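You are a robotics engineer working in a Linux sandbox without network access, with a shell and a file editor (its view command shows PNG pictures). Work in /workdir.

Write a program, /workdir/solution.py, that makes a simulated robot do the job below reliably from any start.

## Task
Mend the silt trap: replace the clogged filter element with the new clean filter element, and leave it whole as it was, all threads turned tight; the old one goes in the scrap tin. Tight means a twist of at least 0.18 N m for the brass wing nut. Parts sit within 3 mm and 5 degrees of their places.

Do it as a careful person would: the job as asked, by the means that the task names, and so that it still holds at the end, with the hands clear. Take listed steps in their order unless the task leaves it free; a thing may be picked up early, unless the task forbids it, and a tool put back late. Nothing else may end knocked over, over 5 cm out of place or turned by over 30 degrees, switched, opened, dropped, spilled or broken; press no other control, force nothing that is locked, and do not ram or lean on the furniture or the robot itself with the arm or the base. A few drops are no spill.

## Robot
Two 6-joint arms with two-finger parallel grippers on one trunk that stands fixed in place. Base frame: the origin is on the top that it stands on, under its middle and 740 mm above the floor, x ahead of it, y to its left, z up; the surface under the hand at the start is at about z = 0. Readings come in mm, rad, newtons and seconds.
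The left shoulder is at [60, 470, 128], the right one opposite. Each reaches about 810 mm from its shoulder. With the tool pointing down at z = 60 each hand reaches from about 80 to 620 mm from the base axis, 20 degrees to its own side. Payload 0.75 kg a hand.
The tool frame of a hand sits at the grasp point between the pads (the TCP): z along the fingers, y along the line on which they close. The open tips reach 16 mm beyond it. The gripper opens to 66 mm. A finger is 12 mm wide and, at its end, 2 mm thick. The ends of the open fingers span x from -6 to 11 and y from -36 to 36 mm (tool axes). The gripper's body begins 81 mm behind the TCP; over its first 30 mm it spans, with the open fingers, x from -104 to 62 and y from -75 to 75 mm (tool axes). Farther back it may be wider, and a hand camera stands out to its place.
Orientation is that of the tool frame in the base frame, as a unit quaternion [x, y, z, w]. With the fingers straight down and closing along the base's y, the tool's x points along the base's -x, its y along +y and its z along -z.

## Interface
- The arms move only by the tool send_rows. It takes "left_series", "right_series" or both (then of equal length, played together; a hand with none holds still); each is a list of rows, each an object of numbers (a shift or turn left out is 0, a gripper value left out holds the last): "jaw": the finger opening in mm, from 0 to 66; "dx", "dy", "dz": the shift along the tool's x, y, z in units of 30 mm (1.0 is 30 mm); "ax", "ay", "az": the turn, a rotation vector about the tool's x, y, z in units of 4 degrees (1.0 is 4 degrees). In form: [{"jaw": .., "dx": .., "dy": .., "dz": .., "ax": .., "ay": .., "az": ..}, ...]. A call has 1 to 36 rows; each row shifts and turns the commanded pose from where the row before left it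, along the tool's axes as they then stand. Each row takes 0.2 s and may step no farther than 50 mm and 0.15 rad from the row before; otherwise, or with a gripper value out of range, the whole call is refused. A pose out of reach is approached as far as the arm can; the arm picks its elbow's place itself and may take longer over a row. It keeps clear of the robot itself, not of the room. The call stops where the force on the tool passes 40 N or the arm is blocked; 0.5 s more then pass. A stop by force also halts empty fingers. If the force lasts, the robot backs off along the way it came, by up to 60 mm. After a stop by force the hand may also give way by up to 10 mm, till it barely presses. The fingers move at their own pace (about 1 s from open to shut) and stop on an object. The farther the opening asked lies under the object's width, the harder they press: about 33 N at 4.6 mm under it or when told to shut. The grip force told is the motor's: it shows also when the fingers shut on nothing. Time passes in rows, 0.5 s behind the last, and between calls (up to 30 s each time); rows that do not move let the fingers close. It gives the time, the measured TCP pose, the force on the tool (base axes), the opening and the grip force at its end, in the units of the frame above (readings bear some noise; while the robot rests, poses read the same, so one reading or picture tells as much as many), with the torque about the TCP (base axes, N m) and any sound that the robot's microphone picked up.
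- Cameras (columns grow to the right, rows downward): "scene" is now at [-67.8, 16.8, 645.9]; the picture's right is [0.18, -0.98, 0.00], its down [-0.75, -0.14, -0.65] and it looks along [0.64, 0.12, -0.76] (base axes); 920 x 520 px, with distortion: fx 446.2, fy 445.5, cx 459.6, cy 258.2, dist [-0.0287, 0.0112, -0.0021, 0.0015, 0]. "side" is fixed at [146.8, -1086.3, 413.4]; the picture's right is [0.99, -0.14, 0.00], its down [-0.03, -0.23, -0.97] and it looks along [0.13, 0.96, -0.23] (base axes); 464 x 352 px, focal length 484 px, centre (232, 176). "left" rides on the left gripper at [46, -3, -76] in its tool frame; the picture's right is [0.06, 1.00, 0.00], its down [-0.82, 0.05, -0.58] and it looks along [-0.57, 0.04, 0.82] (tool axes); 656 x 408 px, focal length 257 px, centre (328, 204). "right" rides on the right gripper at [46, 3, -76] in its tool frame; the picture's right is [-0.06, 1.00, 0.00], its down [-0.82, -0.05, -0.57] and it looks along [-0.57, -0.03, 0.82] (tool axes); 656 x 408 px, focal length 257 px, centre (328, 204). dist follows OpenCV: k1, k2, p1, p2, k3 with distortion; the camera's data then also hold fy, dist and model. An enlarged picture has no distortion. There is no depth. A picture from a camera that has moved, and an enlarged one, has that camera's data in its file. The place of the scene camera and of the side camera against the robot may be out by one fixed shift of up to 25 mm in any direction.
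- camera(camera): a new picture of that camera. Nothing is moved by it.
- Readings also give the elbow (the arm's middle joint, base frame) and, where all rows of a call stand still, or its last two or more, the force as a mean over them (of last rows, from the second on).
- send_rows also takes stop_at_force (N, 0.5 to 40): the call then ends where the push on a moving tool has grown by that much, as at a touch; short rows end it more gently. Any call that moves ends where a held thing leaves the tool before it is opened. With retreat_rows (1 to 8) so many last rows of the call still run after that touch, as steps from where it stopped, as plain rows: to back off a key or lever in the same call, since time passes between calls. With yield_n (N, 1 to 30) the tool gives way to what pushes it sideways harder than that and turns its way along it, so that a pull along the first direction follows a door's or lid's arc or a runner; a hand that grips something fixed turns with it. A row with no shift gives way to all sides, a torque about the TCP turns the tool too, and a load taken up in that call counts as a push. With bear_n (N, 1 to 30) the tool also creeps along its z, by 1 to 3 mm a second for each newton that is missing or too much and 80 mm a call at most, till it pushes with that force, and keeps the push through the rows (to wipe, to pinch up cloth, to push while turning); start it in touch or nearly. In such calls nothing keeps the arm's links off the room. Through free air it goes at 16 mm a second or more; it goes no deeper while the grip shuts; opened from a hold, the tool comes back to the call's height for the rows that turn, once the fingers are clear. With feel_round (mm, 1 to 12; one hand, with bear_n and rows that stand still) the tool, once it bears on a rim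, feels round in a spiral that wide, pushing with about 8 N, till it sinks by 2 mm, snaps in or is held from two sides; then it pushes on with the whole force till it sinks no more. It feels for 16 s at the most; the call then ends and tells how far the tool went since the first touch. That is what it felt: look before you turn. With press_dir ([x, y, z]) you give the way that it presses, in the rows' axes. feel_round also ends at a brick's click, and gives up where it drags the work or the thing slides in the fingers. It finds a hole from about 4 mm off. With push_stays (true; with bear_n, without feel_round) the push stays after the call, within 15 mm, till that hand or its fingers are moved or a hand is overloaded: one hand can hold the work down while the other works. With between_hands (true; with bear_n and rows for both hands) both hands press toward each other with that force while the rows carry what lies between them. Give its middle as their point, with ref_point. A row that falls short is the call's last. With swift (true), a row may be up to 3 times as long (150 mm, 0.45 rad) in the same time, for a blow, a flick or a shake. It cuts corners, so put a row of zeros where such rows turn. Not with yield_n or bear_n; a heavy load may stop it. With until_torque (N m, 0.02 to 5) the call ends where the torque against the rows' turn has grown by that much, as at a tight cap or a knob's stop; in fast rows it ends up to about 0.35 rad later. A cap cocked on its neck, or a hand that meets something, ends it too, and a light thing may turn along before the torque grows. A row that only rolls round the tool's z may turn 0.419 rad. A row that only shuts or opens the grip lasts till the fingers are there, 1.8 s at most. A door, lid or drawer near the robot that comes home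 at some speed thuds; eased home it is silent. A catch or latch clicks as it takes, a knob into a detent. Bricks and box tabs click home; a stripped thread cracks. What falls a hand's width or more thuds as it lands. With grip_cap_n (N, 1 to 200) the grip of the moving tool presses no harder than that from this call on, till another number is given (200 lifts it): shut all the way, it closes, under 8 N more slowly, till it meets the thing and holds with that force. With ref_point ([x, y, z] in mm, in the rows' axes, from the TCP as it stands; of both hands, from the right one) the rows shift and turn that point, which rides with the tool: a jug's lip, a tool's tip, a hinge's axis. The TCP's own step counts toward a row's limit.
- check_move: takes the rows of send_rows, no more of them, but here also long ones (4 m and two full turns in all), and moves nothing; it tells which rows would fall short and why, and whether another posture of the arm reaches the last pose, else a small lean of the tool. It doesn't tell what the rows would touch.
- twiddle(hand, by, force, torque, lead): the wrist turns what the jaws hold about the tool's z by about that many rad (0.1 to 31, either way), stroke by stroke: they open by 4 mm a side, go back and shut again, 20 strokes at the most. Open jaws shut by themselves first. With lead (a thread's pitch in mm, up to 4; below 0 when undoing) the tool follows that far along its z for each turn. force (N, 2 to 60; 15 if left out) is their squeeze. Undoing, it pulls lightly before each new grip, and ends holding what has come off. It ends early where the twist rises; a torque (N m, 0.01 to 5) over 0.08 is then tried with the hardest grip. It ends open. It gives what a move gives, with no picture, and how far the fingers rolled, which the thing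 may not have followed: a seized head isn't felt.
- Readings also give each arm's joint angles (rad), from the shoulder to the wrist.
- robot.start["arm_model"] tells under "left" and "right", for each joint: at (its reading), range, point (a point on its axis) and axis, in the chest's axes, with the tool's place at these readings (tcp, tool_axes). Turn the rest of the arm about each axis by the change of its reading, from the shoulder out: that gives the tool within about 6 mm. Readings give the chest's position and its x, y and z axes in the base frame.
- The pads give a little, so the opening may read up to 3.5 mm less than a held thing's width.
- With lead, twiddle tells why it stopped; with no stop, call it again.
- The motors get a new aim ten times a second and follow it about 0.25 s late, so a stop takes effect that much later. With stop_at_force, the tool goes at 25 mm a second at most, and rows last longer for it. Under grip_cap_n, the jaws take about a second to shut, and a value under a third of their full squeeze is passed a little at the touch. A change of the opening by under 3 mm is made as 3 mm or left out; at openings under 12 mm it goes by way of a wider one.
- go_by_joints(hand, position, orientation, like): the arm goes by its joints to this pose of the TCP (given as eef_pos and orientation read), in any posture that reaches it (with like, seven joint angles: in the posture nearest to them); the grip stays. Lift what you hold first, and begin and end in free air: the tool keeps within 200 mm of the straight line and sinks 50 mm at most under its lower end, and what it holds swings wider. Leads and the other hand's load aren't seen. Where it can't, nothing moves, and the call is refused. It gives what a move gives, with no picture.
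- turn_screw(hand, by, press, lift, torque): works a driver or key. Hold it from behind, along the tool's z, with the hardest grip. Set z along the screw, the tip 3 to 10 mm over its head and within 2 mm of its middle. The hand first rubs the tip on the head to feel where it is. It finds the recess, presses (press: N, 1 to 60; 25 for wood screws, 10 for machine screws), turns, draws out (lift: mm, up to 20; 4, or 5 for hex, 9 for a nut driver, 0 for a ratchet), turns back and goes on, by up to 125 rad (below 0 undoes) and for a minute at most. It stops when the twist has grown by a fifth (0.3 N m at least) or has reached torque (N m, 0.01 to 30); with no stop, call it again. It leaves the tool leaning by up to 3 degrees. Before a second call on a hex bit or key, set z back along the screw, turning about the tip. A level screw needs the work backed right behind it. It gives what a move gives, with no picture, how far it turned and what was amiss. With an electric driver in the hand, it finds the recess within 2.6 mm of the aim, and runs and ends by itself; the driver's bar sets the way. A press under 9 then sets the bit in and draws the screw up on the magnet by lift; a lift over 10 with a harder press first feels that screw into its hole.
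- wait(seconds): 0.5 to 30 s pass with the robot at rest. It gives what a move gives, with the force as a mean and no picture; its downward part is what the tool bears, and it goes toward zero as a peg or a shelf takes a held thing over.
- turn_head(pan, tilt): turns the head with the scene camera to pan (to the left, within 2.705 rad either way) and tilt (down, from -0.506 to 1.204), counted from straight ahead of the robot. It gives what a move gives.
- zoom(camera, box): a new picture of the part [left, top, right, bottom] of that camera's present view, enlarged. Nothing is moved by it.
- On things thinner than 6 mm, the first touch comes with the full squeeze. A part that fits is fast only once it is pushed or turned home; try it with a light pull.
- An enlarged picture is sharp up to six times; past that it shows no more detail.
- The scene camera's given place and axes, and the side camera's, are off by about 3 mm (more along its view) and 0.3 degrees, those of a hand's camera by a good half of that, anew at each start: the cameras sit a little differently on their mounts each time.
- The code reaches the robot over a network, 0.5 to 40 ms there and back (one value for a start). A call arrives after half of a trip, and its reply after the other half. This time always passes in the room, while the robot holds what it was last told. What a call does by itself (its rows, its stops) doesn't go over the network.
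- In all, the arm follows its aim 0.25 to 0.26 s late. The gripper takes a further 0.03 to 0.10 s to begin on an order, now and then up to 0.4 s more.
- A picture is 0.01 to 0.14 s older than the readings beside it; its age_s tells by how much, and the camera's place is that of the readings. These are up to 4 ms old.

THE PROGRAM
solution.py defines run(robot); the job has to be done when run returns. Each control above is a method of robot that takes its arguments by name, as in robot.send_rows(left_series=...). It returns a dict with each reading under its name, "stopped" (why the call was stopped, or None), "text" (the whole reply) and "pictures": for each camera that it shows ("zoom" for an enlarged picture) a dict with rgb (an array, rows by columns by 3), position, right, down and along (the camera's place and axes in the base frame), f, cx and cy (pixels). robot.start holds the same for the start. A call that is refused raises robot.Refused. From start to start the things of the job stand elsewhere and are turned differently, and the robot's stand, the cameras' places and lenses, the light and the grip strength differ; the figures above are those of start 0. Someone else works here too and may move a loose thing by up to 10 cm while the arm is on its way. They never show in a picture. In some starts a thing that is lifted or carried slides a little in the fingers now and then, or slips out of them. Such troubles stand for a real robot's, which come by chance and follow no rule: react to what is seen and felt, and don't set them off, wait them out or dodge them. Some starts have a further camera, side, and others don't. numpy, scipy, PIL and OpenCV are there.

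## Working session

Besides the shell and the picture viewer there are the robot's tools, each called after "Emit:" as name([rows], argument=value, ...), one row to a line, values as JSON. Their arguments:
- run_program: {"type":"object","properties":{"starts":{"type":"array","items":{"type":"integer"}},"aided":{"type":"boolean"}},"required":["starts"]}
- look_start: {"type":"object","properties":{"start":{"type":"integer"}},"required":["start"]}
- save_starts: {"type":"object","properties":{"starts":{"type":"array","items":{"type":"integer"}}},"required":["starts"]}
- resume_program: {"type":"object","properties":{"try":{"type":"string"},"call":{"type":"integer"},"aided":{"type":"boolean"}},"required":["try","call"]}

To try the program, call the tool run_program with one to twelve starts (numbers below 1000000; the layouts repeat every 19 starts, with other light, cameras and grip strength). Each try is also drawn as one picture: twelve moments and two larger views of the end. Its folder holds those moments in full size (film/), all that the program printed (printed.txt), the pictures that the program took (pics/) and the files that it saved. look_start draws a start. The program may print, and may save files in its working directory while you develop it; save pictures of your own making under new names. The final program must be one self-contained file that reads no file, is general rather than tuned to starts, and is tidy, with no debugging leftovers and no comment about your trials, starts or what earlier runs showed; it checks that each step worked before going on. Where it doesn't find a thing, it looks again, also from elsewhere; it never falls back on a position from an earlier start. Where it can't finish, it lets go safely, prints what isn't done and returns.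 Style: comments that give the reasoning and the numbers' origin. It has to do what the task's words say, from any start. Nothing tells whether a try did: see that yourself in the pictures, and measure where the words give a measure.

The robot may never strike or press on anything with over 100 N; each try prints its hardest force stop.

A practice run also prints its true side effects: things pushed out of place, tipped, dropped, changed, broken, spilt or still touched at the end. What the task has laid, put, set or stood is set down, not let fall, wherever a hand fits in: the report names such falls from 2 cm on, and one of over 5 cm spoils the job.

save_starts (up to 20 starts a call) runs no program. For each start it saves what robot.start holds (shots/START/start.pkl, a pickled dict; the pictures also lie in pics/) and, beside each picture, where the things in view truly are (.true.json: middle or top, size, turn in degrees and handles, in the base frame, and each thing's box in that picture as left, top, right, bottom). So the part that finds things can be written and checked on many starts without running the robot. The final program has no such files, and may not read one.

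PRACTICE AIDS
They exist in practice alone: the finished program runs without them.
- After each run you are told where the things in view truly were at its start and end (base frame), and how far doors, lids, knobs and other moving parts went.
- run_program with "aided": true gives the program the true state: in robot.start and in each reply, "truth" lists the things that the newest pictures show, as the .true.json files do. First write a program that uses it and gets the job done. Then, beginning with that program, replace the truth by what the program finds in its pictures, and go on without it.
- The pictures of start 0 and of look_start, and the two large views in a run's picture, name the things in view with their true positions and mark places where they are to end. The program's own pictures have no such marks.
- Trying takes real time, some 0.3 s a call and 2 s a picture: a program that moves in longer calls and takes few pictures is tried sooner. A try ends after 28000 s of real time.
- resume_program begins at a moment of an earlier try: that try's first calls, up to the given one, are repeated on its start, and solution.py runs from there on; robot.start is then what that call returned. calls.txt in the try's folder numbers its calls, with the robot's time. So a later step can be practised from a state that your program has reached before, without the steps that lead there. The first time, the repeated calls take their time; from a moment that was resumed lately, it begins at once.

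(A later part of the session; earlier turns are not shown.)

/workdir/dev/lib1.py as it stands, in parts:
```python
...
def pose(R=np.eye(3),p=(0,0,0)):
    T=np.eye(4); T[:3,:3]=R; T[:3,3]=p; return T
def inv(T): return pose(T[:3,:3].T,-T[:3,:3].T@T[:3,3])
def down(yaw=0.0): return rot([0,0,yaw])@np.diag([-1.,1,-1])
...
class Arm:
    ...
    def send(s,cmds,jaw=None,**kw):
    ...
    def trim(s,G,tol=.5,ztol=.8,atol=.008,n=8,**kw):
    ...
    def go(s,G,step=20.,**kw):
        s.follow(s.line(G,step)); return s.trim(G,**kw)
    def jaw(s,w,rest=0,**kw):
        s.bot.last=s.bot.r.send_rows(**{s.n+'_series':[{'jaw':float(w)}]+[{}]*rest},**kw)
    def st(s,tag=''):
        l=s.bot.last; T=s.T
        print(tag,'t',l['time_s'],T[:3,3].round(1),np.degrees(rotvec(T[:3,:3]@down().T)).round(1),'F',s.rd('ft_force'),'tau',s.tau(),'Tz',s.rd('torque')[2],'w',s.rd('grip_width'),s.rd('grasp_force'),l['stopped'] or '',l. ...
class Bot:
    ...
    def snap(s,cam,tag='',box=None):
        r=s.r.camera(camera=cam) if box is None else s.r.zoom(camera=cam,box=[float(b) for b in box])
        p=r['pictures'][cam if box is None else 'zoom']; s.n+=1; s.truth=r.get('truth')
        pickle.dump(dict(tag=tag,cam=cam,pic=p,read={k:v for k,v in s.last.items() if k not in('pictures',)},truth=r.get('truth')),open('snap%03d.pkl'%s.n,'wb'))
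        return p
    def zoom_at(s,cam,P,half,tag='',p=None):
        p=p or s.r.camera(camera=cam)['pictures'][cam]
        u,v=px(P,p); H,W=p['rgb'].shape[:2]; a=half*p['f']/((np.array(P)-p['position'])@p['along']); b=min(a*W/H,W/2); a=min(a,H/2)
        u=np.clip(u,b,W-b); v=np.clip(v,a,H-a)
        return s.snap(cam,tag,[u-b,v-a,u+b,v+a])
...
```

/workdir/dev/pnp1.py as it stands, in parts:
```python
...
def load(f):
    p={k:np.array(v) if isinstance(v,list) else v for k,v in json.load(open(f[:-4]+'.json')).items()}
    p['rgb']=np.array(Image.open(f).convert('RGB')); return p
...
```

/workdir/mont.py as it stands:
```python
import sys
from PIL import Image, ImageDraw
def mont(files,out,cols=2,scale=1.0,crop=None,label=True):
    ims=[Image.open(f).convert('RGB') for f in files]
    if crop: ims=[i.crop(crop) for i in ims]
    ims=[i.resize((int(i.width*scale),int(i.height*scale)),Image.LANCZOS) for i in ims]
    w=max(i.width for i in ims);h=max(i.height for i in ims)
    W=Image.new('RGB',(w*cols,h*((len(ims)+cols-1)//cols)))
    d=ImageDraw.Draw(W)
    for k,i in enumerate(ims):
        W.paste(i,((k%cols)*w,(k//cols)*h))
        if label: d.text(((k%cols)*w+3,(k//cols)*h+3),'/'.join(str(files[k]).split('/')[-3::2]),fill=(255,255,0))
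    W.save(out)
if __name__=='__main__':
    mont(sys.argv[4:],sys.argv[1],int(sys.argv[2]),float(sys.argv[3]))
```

Emit:
resume_program(try="runs/008_start0", call=120, aided=true)

```text
start 0: the program ran to its end; ended at 329 s after 155 calls; force stops 0; side effects: none; picture: runs/009_start0/film.png
truly, at the start (base frame, mm): clean filter element middle [197.0, 343.0, 38.0], turned -175.0 degrees; silt trap bowl middle [285.0, 30.0, 90.0], turned -90.0 degrees; brass wing nut middle [285.0, 30.0, 141.0], turned -90.0 degrees; scrap tin top [320.0, -160.0, 13.0], turned -90.0 degrees; silt trap head middle [285.0, 30.0, 80.0], turned -90.0 degrees; scrap tin middle [320.0, -160.0, 24.0], turned -90.0 degrees; silt trap board middle [340.0, 50.0, 5.0], turned -90.0 degrees; silt trap leaflet middle [680.0, 80.0, 133.0], turned -85.0 degrees
truly, at the end (base frame, mm): clean filter element middle [197.0, 343.0, 38.0], turned -175.0 degrees; silt trap bowl middle [285.0, 30.0, 90.0], turned -90.0 degrees; brass wing nut middle [285.0, 29.0, 147.0], turned -78.0 degrees; scrap tin top [320.0, -160.0, 13.0], turned -90.0 degrees; silt trap head middle [285.0, 30.0, 80.0], turned -90.0 degrees; silt trap board middle [340.0, 50.0, 5.0], turned -90.0 degrees; scrap tin middle [320.0, -160.0, 24.0], turned -90.0 degrees; silt trap leaflet middle [680.0, 80.0, 133.0], turned -85.0 degrees
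 162. ] [   0.    -0.9 -172.2] F [4.8, -9.4, 5.2] tau [-0.07 -0.43  0.3  -0.   -0.33  0.02] Tz -0.02 w 42.7 23.1  
turned t 268.1 [283.9  28.4 162. ] [-0.6  0.3  8.6] F [-1.9, 3.2, 0.3] tau [-0.14  0.94  0.01  0.01 -0.07  0.02] Tz -0.02 w 42.7 22.5  
23 ([286.0, 30.0, 147.0], 96.0, 0) {}
2
shut t 274.6 [284.7  28.7 161.7] [  -0.    -0.8 -170.1] F [-3.5, 5.0, 0.2] tau [-0.25  0.42 -0.09 -0.06  0.12  0.01] Tz -0.01 w 42.7 22.0  
turned t 276.9 [284.4  28.3 162. ] [-0.7  0.1 10.8] F [2.4, -7.6, 4.7] tau [-0.64  0.22  1.18  0.02 -0.26 -0.01] Tz 0.01 w 42.7 22.1  
24 ([286.0, 30.0, 147.0], -83.0, 0) {}
0
shut t 281.2 [285.   28.2 161.4] [   0.    -1.  -168.6] F [2.9, -6.8, 4.0] tau [-0.26 -0.42  0.93 -0.02 -0.21 -0.01] Tz 0.01 w 42.7 22.9  
turned t 283.4 [284.4  28.2 161.4] [-0.7  0.1 12.3] F [3.1, -7.6, 4.3] tau [-0.37 -0.05  1.06 -0.02 -0.26  0.02] Tz -0.02 w 42.7 22.6  
25 ([286.0, 30.0, 147.0], 98.0, 0) {}
3
shut t 291.3 [285.2  28.  162.7] [  -0.2   -0.5 -168.2] F [0.3, 0.3, -0.2] tau [ 0.15 -0.22 -0.17 -0.09 -0.13  0.01] Tz -0.01 w 42.7 22.2  
turned t 293.5 [283.9  27.5 162.9] [-0.4  0.2 12.6] F [4.4, -11.3, 8.0] tau [-0.65  0.79  2.08  0.   -0.34  0.05] Tz -0.05 w 42.7 22.7  
26 ([285.0, 29.0, 147.0], -81.0, 0) {}
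3
shut t 301.1 [284.6  28.4 161.8] [  -0.7   -0.7 -167.1] F [-1.6, 3.7, -0.3] tau [-0.   -0.28  0.46 -0.04  0.17  0.03] Tz -0.03 w 42.7 22.4  
turned t 303.2 [284.  28. 162.] [-0.4  0.4 13.5] F [2.4, -4.9, 2.6] tau [-0.07 -0.21  0.57 -0.02 -0.22  0.02] Tz -0.02 w 42.7 22.1  
27 ([285.0, 30.0, 147.0], 100.0, 0) {}
3
shut t 310.9 [284.5  28.6 162.2] [  -0.3   -0.5 -166.3] F [0.2, -0.3, 0.2] tau [-0.01 -0.3   0.06 -0.02 -0.13 -0.03] Tz 0.03 w 42.7 22.6  
turned t 313.0 [284.2  27.8 162.2] [-0.6  0.3 14.6] F [0.9, -2.1, 2.1] tau [-0.08  0.35  0.48 -0.02 -0.16 -0.  ] Tz 0.0 w 42.7 22.6  
28 ([285.0, 29.0, 147.0], -80.0, 0) {}
1
shut t 318.5 [284.3  28.4 161.7] [  -0.5   -0.7 -166.3] F [-0.8, 3.7, 0.6] tau [ 0.28  0.59  0.17 -0.09  0.1   0.01] Tz -0.01 w 42.7 22.9  
turned t 320.6 [284.3  28.1 162. ] [-0.5  0.3 14.7] F [2.9, -6.4, 3.5] tau [-0.17 -0.13  0.85 -0.02 -0.21 -0.  ] Tz 0.0 w 42.7 22.7  
29 ([285.0, 30.0, 147.0], 101.0, 0) {}
1
shut t 326.0 [284.2  28.5 162.6] [  -0.4   -0.7 -165.4] F [2.4, -5.6, 2.6] tau [-0.08 -0.65  0.34 -0.06 -0.17  0.01] Tz -0.01 w 42.7 22.1  
turned t 328.2 [284.4  28.1 162.8] [-0.6  0.3 15.9] F [-0.9, 2.7, -0.3] tau [ 0.16  0.44 -0.17 -0.08 -0.07  0.05] Tz -0.05 w 42.7 22.6  
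30 ([285.0, 29.0, 147.0], -78.0, 0) {}
```

```bash
cd /workdir && grep -E "^[0-9]+ \(" runs/009_start0/printed.txt; ls runs/009_start0/pics; python3 mont.py pics/a.png 3 0.6 $(ls runs/009_start0/pics/*zoom.png | sed -n '4,12p;24,26p')
```

```text
9 ([285.0, 30.0, 145.0], 81.0, 0) {}
10 ([285.0, 30.0, 146.0], -98.0, 0) {}
11 ([285.0, 30.0, 146.0], 82.0, 0) {}
12 ([285.0, 30.0, 147.0], -98.0, 0) {}
13 ([285.0, 30.0, 147.0], 83.0, 0) {}
14 ([285.0, 30.0, 147.0], -96.0, 0) {}
15 ([286.0, 30.0, 147.0], 86.0, 0) {}
16 ([285.0, 30.0, 147.0], -92.0, 0) {}
17 ([285.0, 30.0, 147.0], 89.0, 0) {}
18 ([285.0, 29.0, 147.0], -90.0, 0) {}
19 ([286.0, 30.0, 147.0], 91.0, 0) {}
20 ([286.0, 30.0, 147.0], -87.0, 0) {}
21 ([286.0, 30.0, 147.0], 94.0, 0) {}
22 ([286.0, 30.0, 147.0], -86.0, 0) {}
23 ([286.0, 30.0, 147.0], 96.0, 0) {}
24 ([286.0, 30.0, 147.0], -83.0, 0) {}
25 ([286.0, 30.0, 147.0], 98.0, 0) {}
26 ([285.0, 29.0, 147.0], -81.0, 0) {}
27 ([285.0, 30.0, 147.0], 100.0, 0) {}
28 ([285.0, 29.0, 147.0], -80.0, 0) {}
29 ([285.0, 30.0, 147.0], 101.0, 0) {}
30 ([285.0, 29.0, 147.0], -78.0, 0) {}
147_zoom.json
147_zoom.png
161_zoom.json
161_zoom.png
162_right.json
162_right.png
163_zoom.json
163_zoom.png
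176_zoom.json
176_zoom.png
177_right.json
177_right.png
178_zoom.json
178_zoom.png
190_zoom.json
190_zoom.png
191_right.json
191_right.png
192_zoom.json
192_zoom.png
207_zoom.json
207_zoom.png
208_right.json
208_right.png
209_zoom.json
209_zoom.png
224_zoom.json
224_zoom.png
225_right.json
225_right.png
226_zoom.json
226_zoom.png
238_zoom.json
238_zoom.png
239_right.json
239_right.png
240_zoom.json
240_zoom.png
251_zoom.json
251_zoom.png
252_right.json
252_right.png
253_zoom.json
253_zoom.png
267_zoom.json
267_zoom.png
268_right.json
268_right.png
269_zoom.json
269_zoom.png
282_zoom.json
282_zoom.png
283_right.json
283_right.png
284_zoom.json
284_zoom.png
300_zoom.json
300_zoom.png
301_right.json
301_right.png
302_zoom.json
302_zoom.png
314_zoom.json
314_zoom.png
315_right.json
315_right.png
316_zoom.json
316_zoom.png
```

View /workdir/pics/a.png

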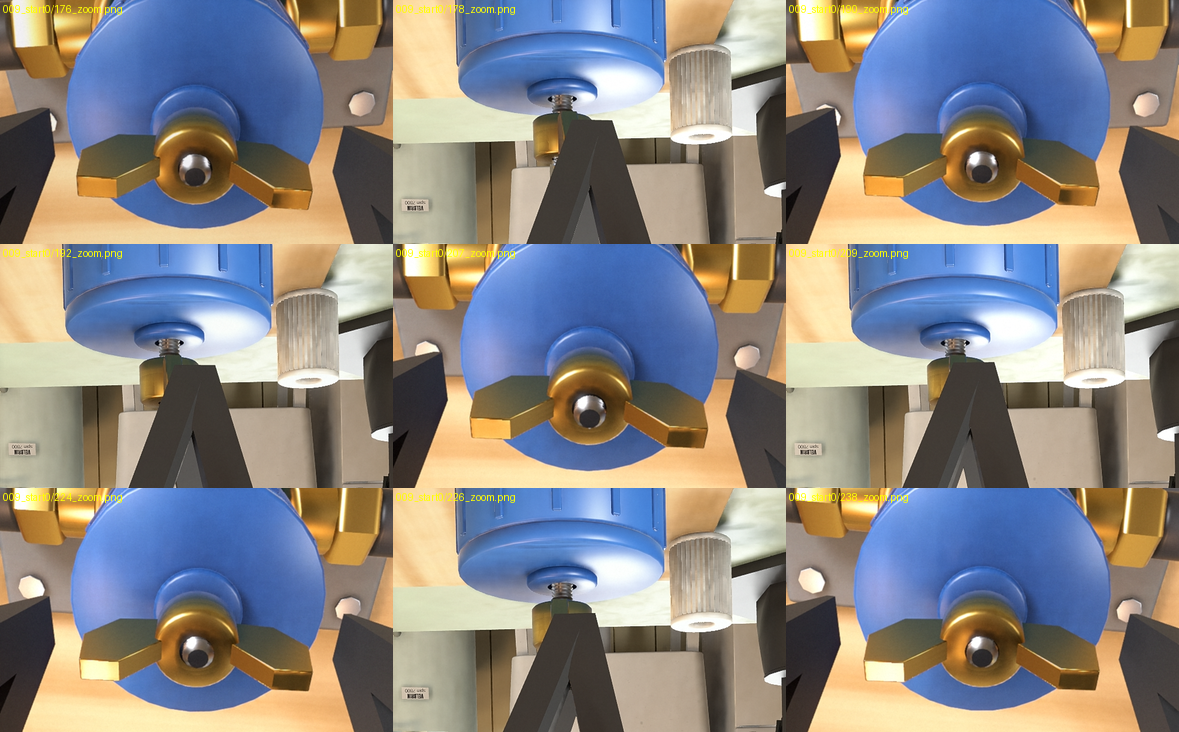

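```bash
cd /workdir && tail -2 runs/009_start0/calls.txt; cat > dev/ec.py <<'EOF'
E=np.array([[0.9978256734712841, 0.06572384454126197, -0.004929667361445059, -0.16363910655297786], [-0.06576665885337811, 0.9977935896823642, -0.009093897516772378, 21.95391905847673], [0.004321104585849737, 0.009398332165773026, 0.9999464982726127, -5.960202917526203], [0.0, 0.0, 0.0, 1.0]])
def tr(b,name):
    for t in (b.last.get('truth') or []):
        if name in t['name']: return t['centre'],t['yaw'],t['tilt']
def trs(b):
    b.snap('scene')
    for t in b.truth: 
        if 'centre' in t and not any(k in t['name'] for k in ('board','leaflet','tin')): print('    ',t['name'],t['centre'],t['size'],t['yaw'],t['tilt'],t['foot_top_z'])
def roll(A,a,n=1,**kw):
    cm=[]
    for i in range(n):
        q=A.qc.copy(); q[5]+=a*(i+1)/n; cm.append(q)
    return A.send(cm,**kw)
def G(p,yaw=0,dz=0): return inv(E)@pose(down(np.radians(yaw)),np.array(p,float)+[0,0,dz])
EOF
cat > dev/e8.py <<'EOF'
def run(robot):
    b=Bot(robot); L=b.L; R=b.Rr; C=np.array([285,30,0.])
    L.trim(G(C,12,157))
    L.jaw(0,grip_cap_n=25); L.st('shut')
    b.snap('left','held',[228,90,428,215])
    for z in (165,175,190):
        L.go(G(C,12,z),step=3,n=2); L.st('up'); b.snap('left','held',[228,70,428,195]); b.zoom_at('right',C+[0,0,150],35); print(tr(b,'nut'))
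    L.go(G(C,0,240),n=2); L.st('up'); b.zoom_at('right',C+[0,0,225],25); b.snap('left','held',[228,70,428,195]);b.zoom_at('right',C+[0,0,140],22)
    trs(b)
    P=[400,170,0]
    L.go(G(P,0,200),n=0); L.go(G(P,0,45)); L.st('over'); trs(b)
    for z in (38,34,31,29): L.go(G(P,0,z),step=2,n=2); L.st('dn'); print(tr(b,'nut'))
    L.jaw(60); L.go(G(P,0,90),n=1); b.snap('left','put',[164,0,492,204]); trs(b)
    L.go(G(P,0,200),n=0); L.jaw(66); L.go(G(C,0,200)); b.snap('left','bowl',[164,0,492,204])
    L.go(G(C,0,150),step=5); b.snap('left','bowl',[228,90,428,215])
    L.go(G(C,0,122),step=5); L.st('at bowl'); b.snap('left','bowl'); b.zoom_at('right',C+[0,0,120],50)
    L.jaw(0,grip_cap_n=20); L.st('shut'); b.snap('left','bowl'); b.snap('left','bowl',[164,80,492,284])
    for z in (135,160,200,245):
        L.go(G(C,0,z),step=4,n=2); L.st('up'); b.snap('left','held'); b.zoom_at('right',C+[0,0,120],75); trs(b)
EOF
cat dev/lib1.py dev/ec.py dev/e8.py > solution.py
```

```text
274 329.1 s camera
275 329.1 s zoom
```

Emit:
resume_program(try="runs/009_start0", call=275, aided=true)

```text
start 0: the program ran to its end; ended at 420 s after 103 calls; force stops 0; side effects: sf bowl is still touched; picture: runs/010_start0/film.png
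truly, at the start (base frame, mm): clean filter element middle [197.0, 343.0, 38.0], turned -175.0 degrees; silt trap bowl middle [285.0, 30.0, 90.0], turned -90.0 degrees; brass wing nut middle [285.0, 30.0, 141.0], turned -90.0 degrees; scrap tin top [320.0, -160.0, 13.0], turned -90.0 degrees; silt trap head middle [285.0, 30.0, 80.0], turned -90.0 degrees; scrap tin middle [320.0, -160.0, 24.0], turned -90.0 degrees; silt trap board middle [340.0, 50.0, 5.0], turned -90.0 degrees; silt trap leaflet middle [680.0, 80.0, 133.0], turned -85.0 degrees
truly, at the end (base frame, mm): clean filter element middle [197.0, 343.0, 38.0], turned -175.0 degrees; pressure disc middle [285.0, 30.0, 114.0], turned -90.0 degrees; silt trap bowl middle [286.0, 30.0, 214.0], turned -90.0 degrees; brass wing nut middle [391.0, 174.0, 19.0], turned -91.0 degrees; clogged filter element middle [285.0, 30.0, 78.0], turned -90.0 degrees; scrap tin top [320.0, -160.0, 13.0], turned -90.0 degrees; scrap tin middle [320.0, -160.0, 24.0], turned -90.0 degrees; silt trap head middle [285.0, 30.0, 80.0], turned -90.0 degrees; silt trap board middle [340.0, 50.0, 5.0], turned -90.0 degrees; silt trap leaflet middle [680.0, 80.0, 133.0], turned -85.0 degrees
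.0 [284.6  27.6 126. ] [-0.6  0.2  3.6] F [3.2, -4.0, -0.5] tau [ 0.35 -0.89  0.31 -0.07  0.16 -0.02] Tz 0.02 w 57.2 17.9  
up t 404.2 [284.4  28.1 139.2] [-0.5  0.2  3.9] F [1.6, -4.3, 0.4] tau [-0.25 -1.04 -0.04  0.01 -0.27 -0.01] Tz 0.01 w 57.2 18.7  
     clean filter element [197.0, 343.0, 38.0] [43.0, 43.0, 58.0] -175.0 0 [9.0, 67.0]
     silt trap bowl [285.0, 30.0, 103.0] [58.0, 58.0, 82.0] -90.0 0 [62.0, 145.0]
     brass wing nut [391.0, 174.0, 19.0] [44.0, 17.0, 20.0] -91.0 0 [9.0, 29.0]
     clogged filter element [285.0, 30.0, 78.0] [43.0, 43.0, 58.0] -90.0 0 [49.0, 107.0]
     silt trap head [285.0, 30.0, 80.0] [170.0, 110.0, 142.0] -90.0 0 [9.0, 151.0]
up t 409.0 [285.   29.2 164.8] [-0.1  0.1  3.8] F [-2.2, 6.1, -3.5] tau [ 0.4  -0.44 -1.27  0.06 -0.23  0.01] Tz -0.01 w 57.2 19.0  
     clean filter element [197.0, 343.0, 38.0] [43.0, 43.0, 58.0] -175.0 0 [9.0, 67.0]
     silt trap bowl [286.0, 31.0, 129.0] [58.0, 58.0, 82.0] -90.0 1 [87.0, 170.0]
     brass wing nut [391.0, 174.0, 19.0] [44.0, 17.0, 20.0] -91.0 0 [9.0, 29.0]
     clogged filter element [285.0, 30.0, 78.0] [43.0, 43.0, 58.0] -90.0 0 [49.0, 107.0]
     silt trap head [285.0, 30.0, 80.0] [170.0, 110.0, 142.0] -90.0 0 [9.0, 151.0]
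up t 414.4 [284.7  27.7 204.9] [-0.5  0.2  3.8] F [5.2, -8.4, 3.7] tau [ 0.4  -1.2   0.37 -0.09 -0.3  -0.  ] Tz 0.0 w 57.2 19.0  
     clean filter element [197.0, 343.0, 38.0] [43.0, 43.0, 58.0] -175.0 0 [9.0, 67.0]
     pressure disc [285.0, 30.0, 114.0] [36.0, 36.0, 13.0] -90.0 0 [107.0, 120.0]
     silt trap bowl [286.0, 29.0, 169.0] [58.0, 58.0, 82.0] -90.0 0 [128.0, 210.0]
     brass wing nut [391.0, 174.0, 19.0] [44.0, 17.0, 20.0] -91.0 0 [9.0, 29.0]
     clogged filter element [285.0, 30.0, 78.0] [43.0, 43.0, 58.0] -90.0 0 [49.0, 107.0]
     silt trap head [285.0, 30.0, 80.0] [170.0, 110.0, 142.0] -90.0 0 [9.0, 151.0]
up t 420.2 [285.   28.5 249.9] [-0.7  0.1  3.8] F [6.9, -14.5, 8.5] tau [-0.23 -1.32  0.45  0.   -0.35 -0.01] Tz 0.01 w 57.2 18.3  
     clean filter element [197.0, 343.0, 38.0] [43.0, 43.0, 58.0] -175.0 0 [9.0, 67.0]
     pressure disc [285.0, 30.0, 114.0] [36.0, 36.0, 13.0] -90.0 0 [107.0, 120.0]
     silt trap bowl [286.0, 30.0, 214.0] [58.0, 58.0, 82.0] -90.0 0 [173.0, 255.0]
     brass wing nut [391.0, 174.0, 19.0] [44.0, 17.0, 20.0] -91.0 0 [9.0, 29.0]
     clogged filter element [285.0, 30.0, 78.0] [43.0, 43.0, 58.0] -90.0 0 [49.0, 107.0]
     silt trap head [285.0, 30.0, 80.0] [170.0, 110.0, 142.0] -90.0 0 [9.0, 151.0]
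```

```bash
cd /workdir && grep -v "^     " runs/010_start0/printed.txt | cut -c1-170; cat > dev/sn.py <<'EOF'
import sys,pickle,glob
from PIL import Image, ImageDraw
run=sys.argv[1]; cols=int(sys.argv[2]); sc=float(sys.argv[3]); ids=[int(a) for a in sys.argv[4:]]
if not ids:
    for f in sorted(glob.glob(run+'/snap*.pkl')):
        d=pickle.load(open(f,'rb')); print(f[-7:-4],d['cam'],d['tag'],round(d['pic']['f']),end=' | ')
    sys.exit()
ims=[]
for i in ids:
    d=pickle.load(open(run+'/snap%03d.pkl'%i,'rb')); im=Image.fromarray(d['pic']['rgb']); im=im.resize((int(im.width*sc),int(im.height*sc)),Image.LANCZOS)
    ImageDraw.Draw(im).text((3,3),'%d %s %s'%(i,d['cam'],d['tag']),fill=(255,255,0)); ims.append(im)
w=max(i.width for i in ims);h=max(i.height for i in ims)
W=Image.new('RGB',(w*cols,h*((len(ims)+cols-1)//cols)))
for k,i in enumerate(ims): W.paste(i,((k%cols)*w,(k//cols)*h))
W.save('/workdir/pics/a.png')
EOF
python3 dev/sn.py runs/010_start0 1 1; python3 dev/sn.py runs/010_start0 2 1 1 4 5 8 9 10
```

```text
shut t 331.6 [284.3  28.3 161.9] [-0.5  0.1 15.9] F [-0.3, 0.2, 0.9] tau [ 0.05  0.86 -0.55 -0.06 -0.34  0.02] Tz -0.02 w 42.7 22.8  
up t 335.6 [283.9  28.8 169.1] [-0.2  0.6 15.6] F [2.6, -5.5, 1.3] tau [-0.08 -0.91  0.27 -0.02 -0.09 -0.02] Tz 0.02 w 42.7 22.2  
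([285.0, 30.0, 153.0], -79.0, 3)
up t 339.8 [285.1  28.4 179.5] [-0.3 -0.1 15.8] F [4.3, -7.8, 3.4] tau [ 0.1  -0.82  0.62  0.05 -0.26  0.04] Tz -0.04 w 42.7 22.5  
([286.0, 30.0, 164.0], -79.0, 3)
up t 344.1 [284.   28.5 194.3] [-0.4  0.4 15.7] F [2.7, -4.7, 3.4] tau [ 0.13 -0.07  0.54 -0.05 -0.31 -0.  ] Tz 0.0 w 42.7 22.9  
([285.0, 30.0, 178.0], -79.0, 3)
up t 348.5 [285.2  28.8 243.5] [-0.7  0.2  3.8] F [-1.6, 1.6, -2.0] tau [-0.33 -0.11 -0.18 -0.01  0.2  -0.01] Tz 0.01 w 42.7 22.1  
over t 363.4 [389.5 174.5  47.3] [-0.1  0.2  3.7] F [0.5, -1.4, -1.5] tau [-0.34 -0.97 -0.38  0.05 -0.15  0.03] Tz -0.03 w 42.7 22.8  
dn t 367.4 [390.1 175.   40.8] [-0.2  0.1  3.9] F [2.2, -2.2, -0.7] tau [-0.15 -0.84  0.06  0.07 -0.18  0.07] Tz -0.07 w 42.7 22.8  
([391.0, 176.0, 25.0], -91.0, 3)
dn t 371.1 [389.6 174.   36.8] [-0.6  0.2  3.8] F [-0.8, 0.7, -1.0] tau [ 0.08 -0.21 -0.3  -0.11  0.12 -0.08] Tz 0.08 w 42.7 22.6  
([390.0, 175.0, 21.0], -91.0, 4)
dn t 374.7 [389.6 174.   35.8] [-0.6  0.   3.8] F [-0.1, 1.0, 4.2] tau [ 0.3   1.54  0.61 -0.06 -0.39 -0.  ] Tz 0.0 w 42.7 22.3  
([390.0, 175.0, 19.0], -91.0, 3)
dn t 378.4 [390.8 173.9  34.9] [-0.9  0.   3.7] F [-0.5, 0.8, 5.6] tau [ 0.15  2.51  1.29 -0.01 -0.06 -0.03] Tz 0.03 w 42.7 22.7  
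([391.0, 174.0, 19.0], -91.0, 3)
at bowl t 398.9 [284.6  27.6 126. ] [-0.6  0.2  3.6] F [2.3, -4.0, -0.3] tau [ 0.11 -0.78  0.36  0.    0.28  0.  ] Tz 0.0 w 65.6 0.1  
shut t 400.0 [284.6  27.6 126. ] [-0.6  0.2  3.6] F [3.2, -4.0, -0.5] tau [ 0.35 -0.89  0.31 -0.07  0.16 -0.02] Tz 0.02 w 57.2 17.9  
up t 404.2 [284.4  28.1 139.2] [-0.5  0.2  3.9] F [1.6, -4.3, 0.4] tau [-0.25 -1.04 -0.04  0.01 -0.27 -0.01] Tz 0.01 w 57.2 18.7  
up t 409.0 [285.   29.2 164.8] [-0.1  0.1  3.8] F [-2.2, 6.1, -3.5] tau [ 0.4  -0.44 -1.27  0.06 -0.23  0.01] Tz -0.01 w 57.2 19.0  
up t 414.4 [284.7  27.7 204.9] [-0.5  0.2  3.8] F [5.2, -8.4, 3.7] tau [ 0.4  -1.2   0.37 -0.09 -0.3  -0.  ] Tz 0.0 w 57.2 19.0  
up t 420.2 [285.   28.5 249.9] [-0.7  0.1  3.8] F [6.9, -14.5, 8.5] tau [-0.23 -1.32  0.45  0.   -0.35 -0.01] Tz 0.01 w 57.2 18.3  
001 left held 839 | 002 left held 839 | 003 right  1238 | 004 left held 839 | 005 right  1238 | 006 left held 839 | 007 right  1238 | 008 right  1757 | 009 left held 839 | 010 right  1964 | 011 scene  446 | 012 scene  446 | 013 left put 514 | 014 scene  446 | 015 left bowl 514 | 016 left bowl 839 | 017 left bowl 257 | 018 right  862 | 019 left bowl 257 | 020 left bowl 514 | 021 left held 257 | 022 right  575 | 023 scene  446 | 024 left held 257 | 025 right  575 | 026 scene  446 | 027 left held 257 | 028 right  575 | 029 scene  446 | 030 left held 257 | 031 right  575 | 032 scene  446 | 
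```

View /workdir/pics/a.png

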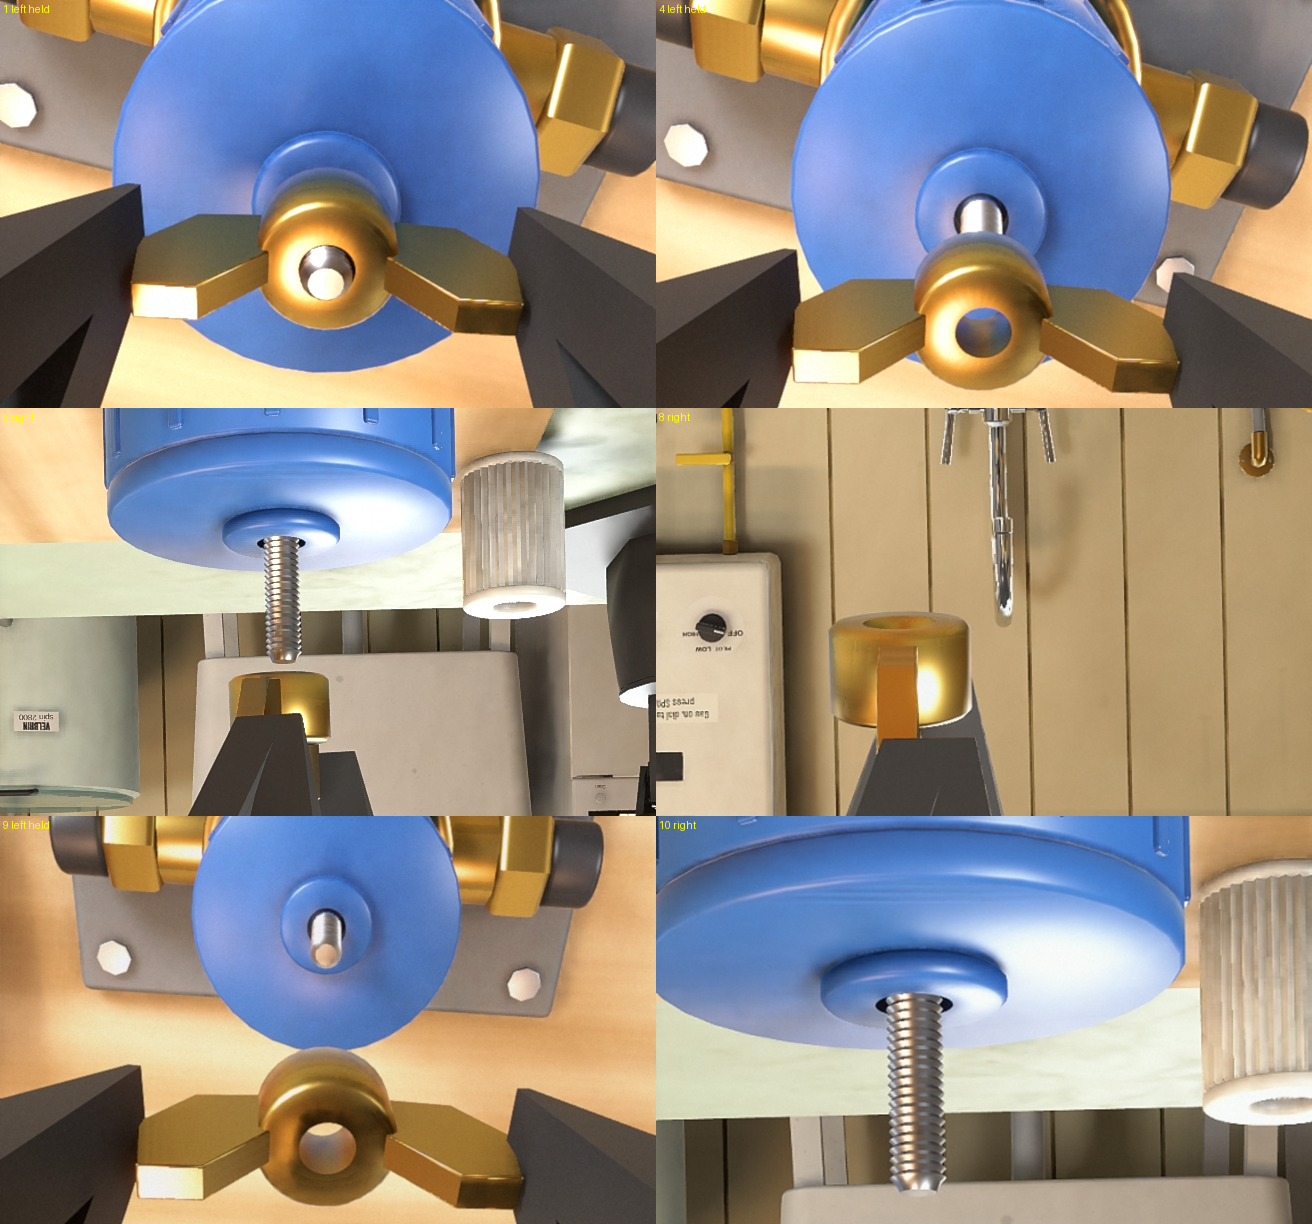

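```bash
cd /workdir && python3 dev/sn.py runs/010_start0 2 1 13 19 27 28 30 31
```

```text
(no output)
```

View /workdir/pics/a.png

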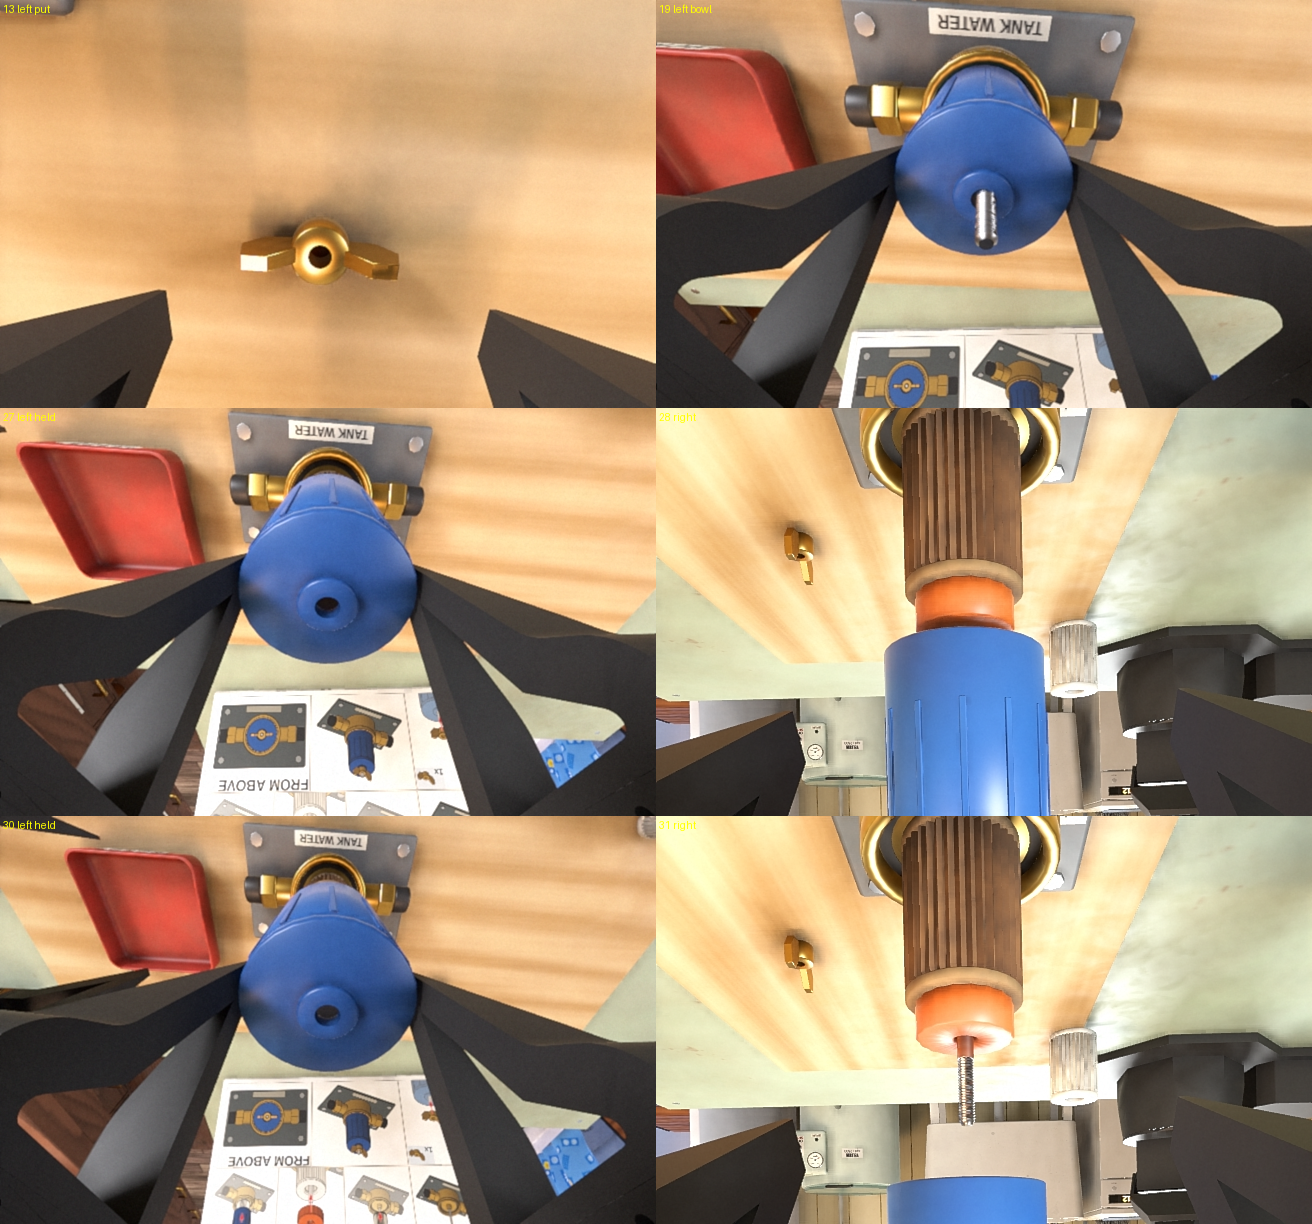

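```bash
cd /workdir && tail -1 runs/010_start0/calls.txt; cat >> dev/ec.py <<'EOF'
_T=pose(down(),[285,30,200]); D=inv(inv(E)@_T)@_T
def G(p,yaw=0,dz=0): return pose(down(np.radians(yaw)),np.array(p,float)+[0,0,dz])@inv(D)
EOF
cat > dev/e9.py <<'EOF'
def run(robot):
    b=Bot(robot); L=b.L; R=b.Rr; C=np.array([285,30,0.])
    b.zoom_at('right',C+[0,0,135],30)
    L.go(G(C,0,270),n=0); b.zoom_at('right',C+[0,0,200],40)
    P=[290,200,0]
    L.go(G(P,0,250),n=0); L.go(G(P,0,100)); L.st('over'); trs(b)
    for z in (90,85,82,80): L.go(G(P,0,z),step=2,n=2); L.st('dn'); print(tr(b,'bowl'))
    L.jaw(66); L.go(G(P,0,150),step=5,n=1); b.snap('left','put',[164,0,492,204]); trs(b)
    L.go(G(P,0,200),n=0);  L.go(G(C,0,200)); b.snap('left','disc',[164,0,492,204])
    L.go(G(C,0,150),step=5); b.snap('left','disc',[228,70,428,195])
    L.go(G(C,0,121),step=5); L.st('at disc'); b.zoom_at('right',C+[0,0,115],35)
    L.jaw(0,grip_cap_n=20); L.st('shut'); b.snap('left','disc',[200,80,456,240])
    for z in (135,175,245):
        L.go(G(C,0,z),step=4,n=2); L.st('up'); b.snap('left','held',[200,60,456,220]); b.zoom_at('right',C+[0,0,z-10],25); trs(b)
    b.zoom_at('right',C+[0,0,115],35)
    P=[400,250,0]
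    L.go(G(P,0,200),n=0); L.go(G(P,0,40)); L.st('over'); trs(b)
    for z in (30,26,23,21): L.go(G(P,0,z),step=2,n=2); L.st('dn'); print(tr(b,'disc'))
    L.jaw(60); L.go(G(P,0,90),step=5,n=1); b.snap('left','put',[164,0,492,204]); trs(b)
    L.go(G(P,0,200),n=0);  L.go(G(C,0,200)); b.snap('left','old',[164,0,492,204])
    L.go(G(C,0,150),step=5); b.snap('left','old',[228,70,428,195])
    L.go(G(C,0,98),step=5); L.st('at old'); b.zoom_at('right',C+[0,0,100],35)
    L.jaw(0,grip_cap_n=20); L.st('shut'); b.snap('left','old',[200,80,456,240])
    for z in (110,175,245):
        L.go(G(C,0,z),step=4,n=2); L.st('up'); b.snap('left','held',[164,0,492,204]); b.zoom_at('right',C+[0,0,z-40],35); trs(b)
    b.zoom_at('right',C+[0,0,55],45);b.zoom_at('scene',C+[0,0,70],70)
EOF
cat dev/lib1.py dev/ec.py dev/e9.py > solution.py
```

```text
378 420.3 s camera
```

Emit:
resume_program(try="runs/010_start0", call=378, aided=true)

```text
start 0: the program ran to its end; ended at 579 s after 148 calls; force stops 0; side effects: sf clogged is still touched; picture: runs/011_start0/film.png
truly, at the start (base frame, mm): clean filter element middle [197.0, 343.0, 38.0], turned -175.0 degrees; silt trap bowl middle [285.0, 30.0, 90.0], turned -90.0 degrees; brass wing nut middle [285.0, 30.0, 141.0], turned -90.0 degrees; scrap tin top [320.0, -160.0, 13.0], turned -90.0 degrees; silt trap head middle [285.0, 30.0, 80.0], turned -90.0 degrees; scrap tin middle [320.0, -160.0, 24.0], turned -90.0 degrees; silt trap board middle [340.0, 50.0, 5.0], turned -90.0 degrees; silt trap leaflet middle [680.0, 80.0, 133.0], turned -85.0 degrees
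truly, at the end (base frame, mm): clean filter element middle [197.0, 343.0, 38.0], turned -175.0 degrees; pressure disc middle [400.0, 249.0, 16.0], turned -90.0 degrees; silt trap bowl middle [291.0, 200.0, 50.0], turned -90.0 degrees; brass wing nut middle [391.0, 174.0, 19.0], turned -91.0 degrees; clogged filter element middle [285.0, 30.0, 225.0], turned -90.0 degrees; scrap tin top [320.0, -160.0, 13.0], turned -90.0 degrees; scrap tin middle [320.0, -160.0, 24.0], turned -90.0 degrees; silt trap head middle [285.0, 30.0, 80.0], turned -90.0 degrees; silt trap board middle [340.0, 50.0, 5.0], turned -90.0 degrees; silt trap leaflet middle [680.0, 80.0, 133.0], turned -85.0 degrees
 22.0]
     silt trap bowl [291.0, 200.0, 50.0] [58.0, 58.0, 82.0] -90.0 0 [9.0, 91.0]
     brass wing nut [391.0, 174.0, 19.0] [44.0, 17.0, 20.0] -91.0 0 [9.0, 29.0]
     clogged filter element [285.0, 30.0, 78.0] [43.0, 43.0, 58.0] -90.0 0 [49.0, 107.0]
     silt trap head [285.0, 30.0, 80.0] [170.0, 110.0, 142.0] -90.0 0 [9.0, 151.0]
at old t 560.2 [285.   29.1 102.6] [-0.5  0.7  3.8] F [2.6, -3.5, 0.1] tau [ 0.35 -1.07 -0.09  0.08 -0.37 -0.01] Tz 0.0 w 60.2 0.0  
shut t 561.8 [285.1  28.9 102.9] [-0.5  0.7  3.8] F [1.8, -4.4, 0.7] tau [-0.2  -0.64 -0.49  0.05 -0.35  0.01] Tz -0.02 w 42.1 16.8  
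up t 565.6 [285.3  28.9 115. ] [-0.2  0.3  3.7] F [-0.3, 0.6, -1.6] tau [ 0.01 -0.76 -0.59  0.04 -0.09 -0.01] Tz 0.01 w 42.1 17.3  
     clean filter element [197.0, 343.0, 38.0] [43.0, 43.0, 58.0] -175.0 0 [9.0, 67.0]
     pressure disc [400.0, 249.0, 16.0] [36.0, 36.0, 13.0] -90.0 0 [9.0, 22.0]
     silt trap bowl [291.0, 200.0, 50.0] [58.0, 58.0, 82.0] -90.0 0 [9.0, 91.0]
     brass wing nut [391.0, 174.0, 19.0] [44.0, 17.0, 20.0] -91.0 0 [9.0, 29.0]
     clogged filter element [286.0, 30.0, 90.0] [43.0, 43.0, 58.0] -90.0 0 [61.0, 120.0]
     silt trap head [285.0, 30.0, 80.0] [170.0, 110.0, 142.0] -90.0 0 [9.0, 151.0]
up t 572.6 [285.   28.4 180. ] [-0.7  0.2  3.9] F [-3.1, 5.3, -4.5] tau [-0.11 -0.35 -0.92 -0.03  0.33 -0.05] Tz 0.05 w 42.1 17.0  
     clean filter element [197.0, 343.0, 38.0] [43.0, 43.0, 58.0] -175.0 0 [9.0, 67.0]
     pressure disc [400.0, 249.0, 16.0] [36.0, 36.0, 13.0] -90.0 0 [9.0, 22.0]
     silt trap bowl [291.0, 200.0, 50.0] [58.0, 58.0, 82.0] -90.0 0 [9.0, 91.0]
     brass wing nut [391.0, 174.0, 19.0] [44.0, 17.0, 20.0] -91.0 0 [9.0, 29.0]
     clogged filter element [286.0, 30.0, 155.0] [43.0, 43.0, 58.0] -90.0 1 [126.0, 184.0]
     silt trap head [285.0, 30.0, 80.0] [170.0, 110.0, 142.0] -90.0 0 [9.0, 151.0]
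up t 578.5 [285.   28.8 249.4] [-0.7  0.6  3.7] F [0.4, -1.6, -0.4] tau [-0.16 -0.9  -0.46  0.09 -0.19 -0.03] Tz 0.03 w 42.1 17.3  
     clean filter element [197.0, 343.0, 38.0] [43.0, 43.0, 58.0] -175.0 0 [9.0, 67.0]
     pressure disc [400.0, 249.0, 16.0] [36.0, 36.0, 13.0] -90.0 0 [9.0, 22.0]
     silt trap bowl [291.0, 200.0, 50.0] [58.0, 58.0, 82.0] -90.0 0 [9.0, 91.0]
     brass wing nut [391.0, 174.0, 19.0] [44.0, 17.0, 20.0] -91.0 0 [9.0, 29.0]
     clogged filter element [285.0, 30.0, 225.0] [43.0, 43.0, 58.0] -90.0 0 [196.0, 254.0]
     silt trap head [285.0, 30.0, 80.0] [170.0, 110.0, 142.0] -90.0 0 [9.0, 151.0]
```

```bash
cd /workdir && grep -v "^     " runs/011_start0/printed.txt | cut -c1-170; python3 dev/sn.py runs/011_start0 1 1
```

```text
over t 431.7 [289.8 198.7 104.1] [-0.4  0.2  3.9] F [5.7, -5.0, 0.1] tau [ 0.4  -1.59  0.62 -0.09 -0.3  -0.02] Tz 0.02 w 57.2 19.3  
dn t 434.8 [290.  199.2  94.3] [-0.6  0.2  3.8] F [-3.7, 3.1, -3.5] tau [-0.3  -0.18 -1.29  0.04  0.27  0.02] Tz -0.02 w 57.2 18.3  
([290.0, 200.0, 59.0], -90.0, 0)
dn t 438.6 [289.7 199.2  90. ] [-0.4  0.4  3.7] F [-0.4, 0.3, 0.1] tau [ 0.01 -0.16 -0.31 -0.07 -0.27 -0.05] Tz 0.05 w 57.2 18.7  
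([290.0, 200.0, 54.0], -90.0, 0)
dn t 442.1 [290.8 198.2  86.2] [-0.6  0.1  3.6] F [2.1, -1.7, -1.0] tau [ 0.16 -0.67  0.2   0.02  0.11  0.01] Tz -0.01 w 57.2 18.2  
([291.0, 199.0, 50.0], -90.0, 0)
dn t 445.6 [291.  198.5  86. ] [-0.9  0.2  3.7] F [0.0, 0.4, 0.0] tau [0.09 0.44 0.35 0.13 0.39 0.01] Tz 0.0 w 57.2 18.3  
([291.0, 200.0, 50.0], -90.0, 0)
at disc t 473.3 [284.6  28.8 125.6] [-0.3  0.4  3.6] F [-4.7, 7.8, -5.0] tau [-0.26 -0.41 -1.55 -0.1   0.27 -0.04] Tz 0.04 w 65.9 0.0  
shut t 475.3 [284.6  28.7 126. ] [-0.3  0.4  3.6] F [-2.7, 4.6, -0.2] tau [-0.06  0.46 -0.58 -0.06  0.25 -0.01] Tz 0.01 w 35.1 18.7  
up t 479.2 [284.6  28.4 138.2] [-0.4  0.5  3.6] F [1.0, -0.5, -1.1] tau [ 0.33 -0.85 -0.42  0.06 -0.12 -0.  ] Tz 0.0 w 35.1 18.5  
up t 485.1 [284.9  27.8 181. ] [-0.8  0.5  3.8] F [-0.7, 0.8, 0.1] tau [-0.15  0.37  0.11 -0.06  0.06  0.02] Tz -0.02 w 35.1 19.1  
up t 492.4 [284.9  27.7 248.4] [-0.8  0.3  4. ] F [-3.9, 9.1, -7.2] tau [ 0.33 -0.06 -0.74 -0.04  0.33  0.01] Tz -0.01 w 35.1 18.1  
over t 505.9 [400.  249.2  44.8] [-0.8  0.3  3.9] F [0.3, -1.0, -0.9] tau [-0.28 -0.4  -0.06  0.04  0.05  0.  ] Tz 0.0 w 35.1 19.0  
dn t 510.4 [399.8 249.2  33.6] [-0.4  0.4  3.6] F [5.2, -3.0, -0.2] tau [ 0.15 -1.08  0.55 -0.1  -0.36 -0.03] Tz 0.03 w 35.1 19.2  
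([400.0, 250.0, 21.0], -90.0, 0)
dn t 511.7 [400.3 248.5  30.7] [-0.7  0.2  3.7] F [-0.3, 0.0, -0.3] tau [-0.04 -0.17 -0.2  -0.07 -0.08 -0.03] Tz 0.03 w 35.1 18.9  
([400.0, 249.0, 18.0], -90.0, 0)
dn t 514.1 [400.2 248.8  28.2] [-0.7  0.2  3.9] F [-1.9, 1.1, 0.9] tau [-0.02  0.79  0.07  0.04  0.21 -0.02] Tz 0.02 w 35.1 18.9  
([400.0, 249.0, 16.0], -90.0, 0)
dn t 517.7 [400.4 248.6  28. ] [-0.9 -0.   4. ] F [0.0, 0.3, 6.3] tau [ 0.16  2.64  1.63  0.    0.08 -0.06] Tz 0.06 w 35.1 18.8  
([400.0, 249.0, 16.0], -90.0, 0)
at old t 560.2 [285.   29.1 102.6] [-0.5  0.7  3.8] F [2.6, -3.5, 0.1] tau [ 0.35 -1.07 -0.09  0.08 -0.37 -0.01] Tz 0.0 w 60.2 0.0  
shut t 561.8 [285.1  28.9 102.9] [-0.5  0.7  3.8] F [1.8, -4.4, 0.7] tau [-0.2  -0.64 -0.49  0.05 -0.35  0.01] Tz -0.02 w 42.1 16.8  
up t 565.6 [285.3  28.9 115. ] [-0.2  0.3  3.7] F [-0.3, 0.6, -1.6] tau [ 0.01 -0.76 -0.59  0.04 -0.09 -0.01] Tz 0.01 w 42.1 17.3  
up t 572.6 [285.   28.4 180. ] [-0.7  0.2  3.9] F [-3.1, 5.3, -4.5] tau [-0.11 -0.35 -0.92 -0.03  0.33 -0.05] Tz 0.05 w 42.1 17.0  
up t 578.5 [285.   28.8 249.4] [-0.7  0.6  3.7] F [0.4, -1.6, -0.4] tau [-0.16 -0.9  -0.46  0.09 -0.19 -0.03] Tz 0.03 w 42.1 17.3  
001 right  1441 | 002 right  1094 | 003 scene  446 | 004 left put 514 | 005 scene  446 | 006 left disc 514 | 007 left disc 839 | 008 right  1231 | 009 left disc 656 | 010 left held 656 | 011 right  1725 | 012 scene  446 | 013 left held 656 | 014 right  1739 | 015 scene  446 | 016 left held 656 | 017 right  1762 | 018 scene  446 | 019 right  1231 | 020 scene  446 | 021 left put 514 | 022 scene  446 | 023 left old 514 | 024 left old 839 | 025 right  1227 | 026 left old 656 | 027 left held 514 | 028 right  1220 | 029 scene  446 | 030 left held 514 | 031 right  1235 | 032 scene  446 | 033 left held 514 | 034 right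  1251 | 035 scene  446 | 036 right  947 | 037 scene  2435 | 
```

```bash
cd /workdir && python3 dev/sn.py runs/011_start0 2 1 6 13 17 21 23 33 34 36
```

```text
(no output)
```

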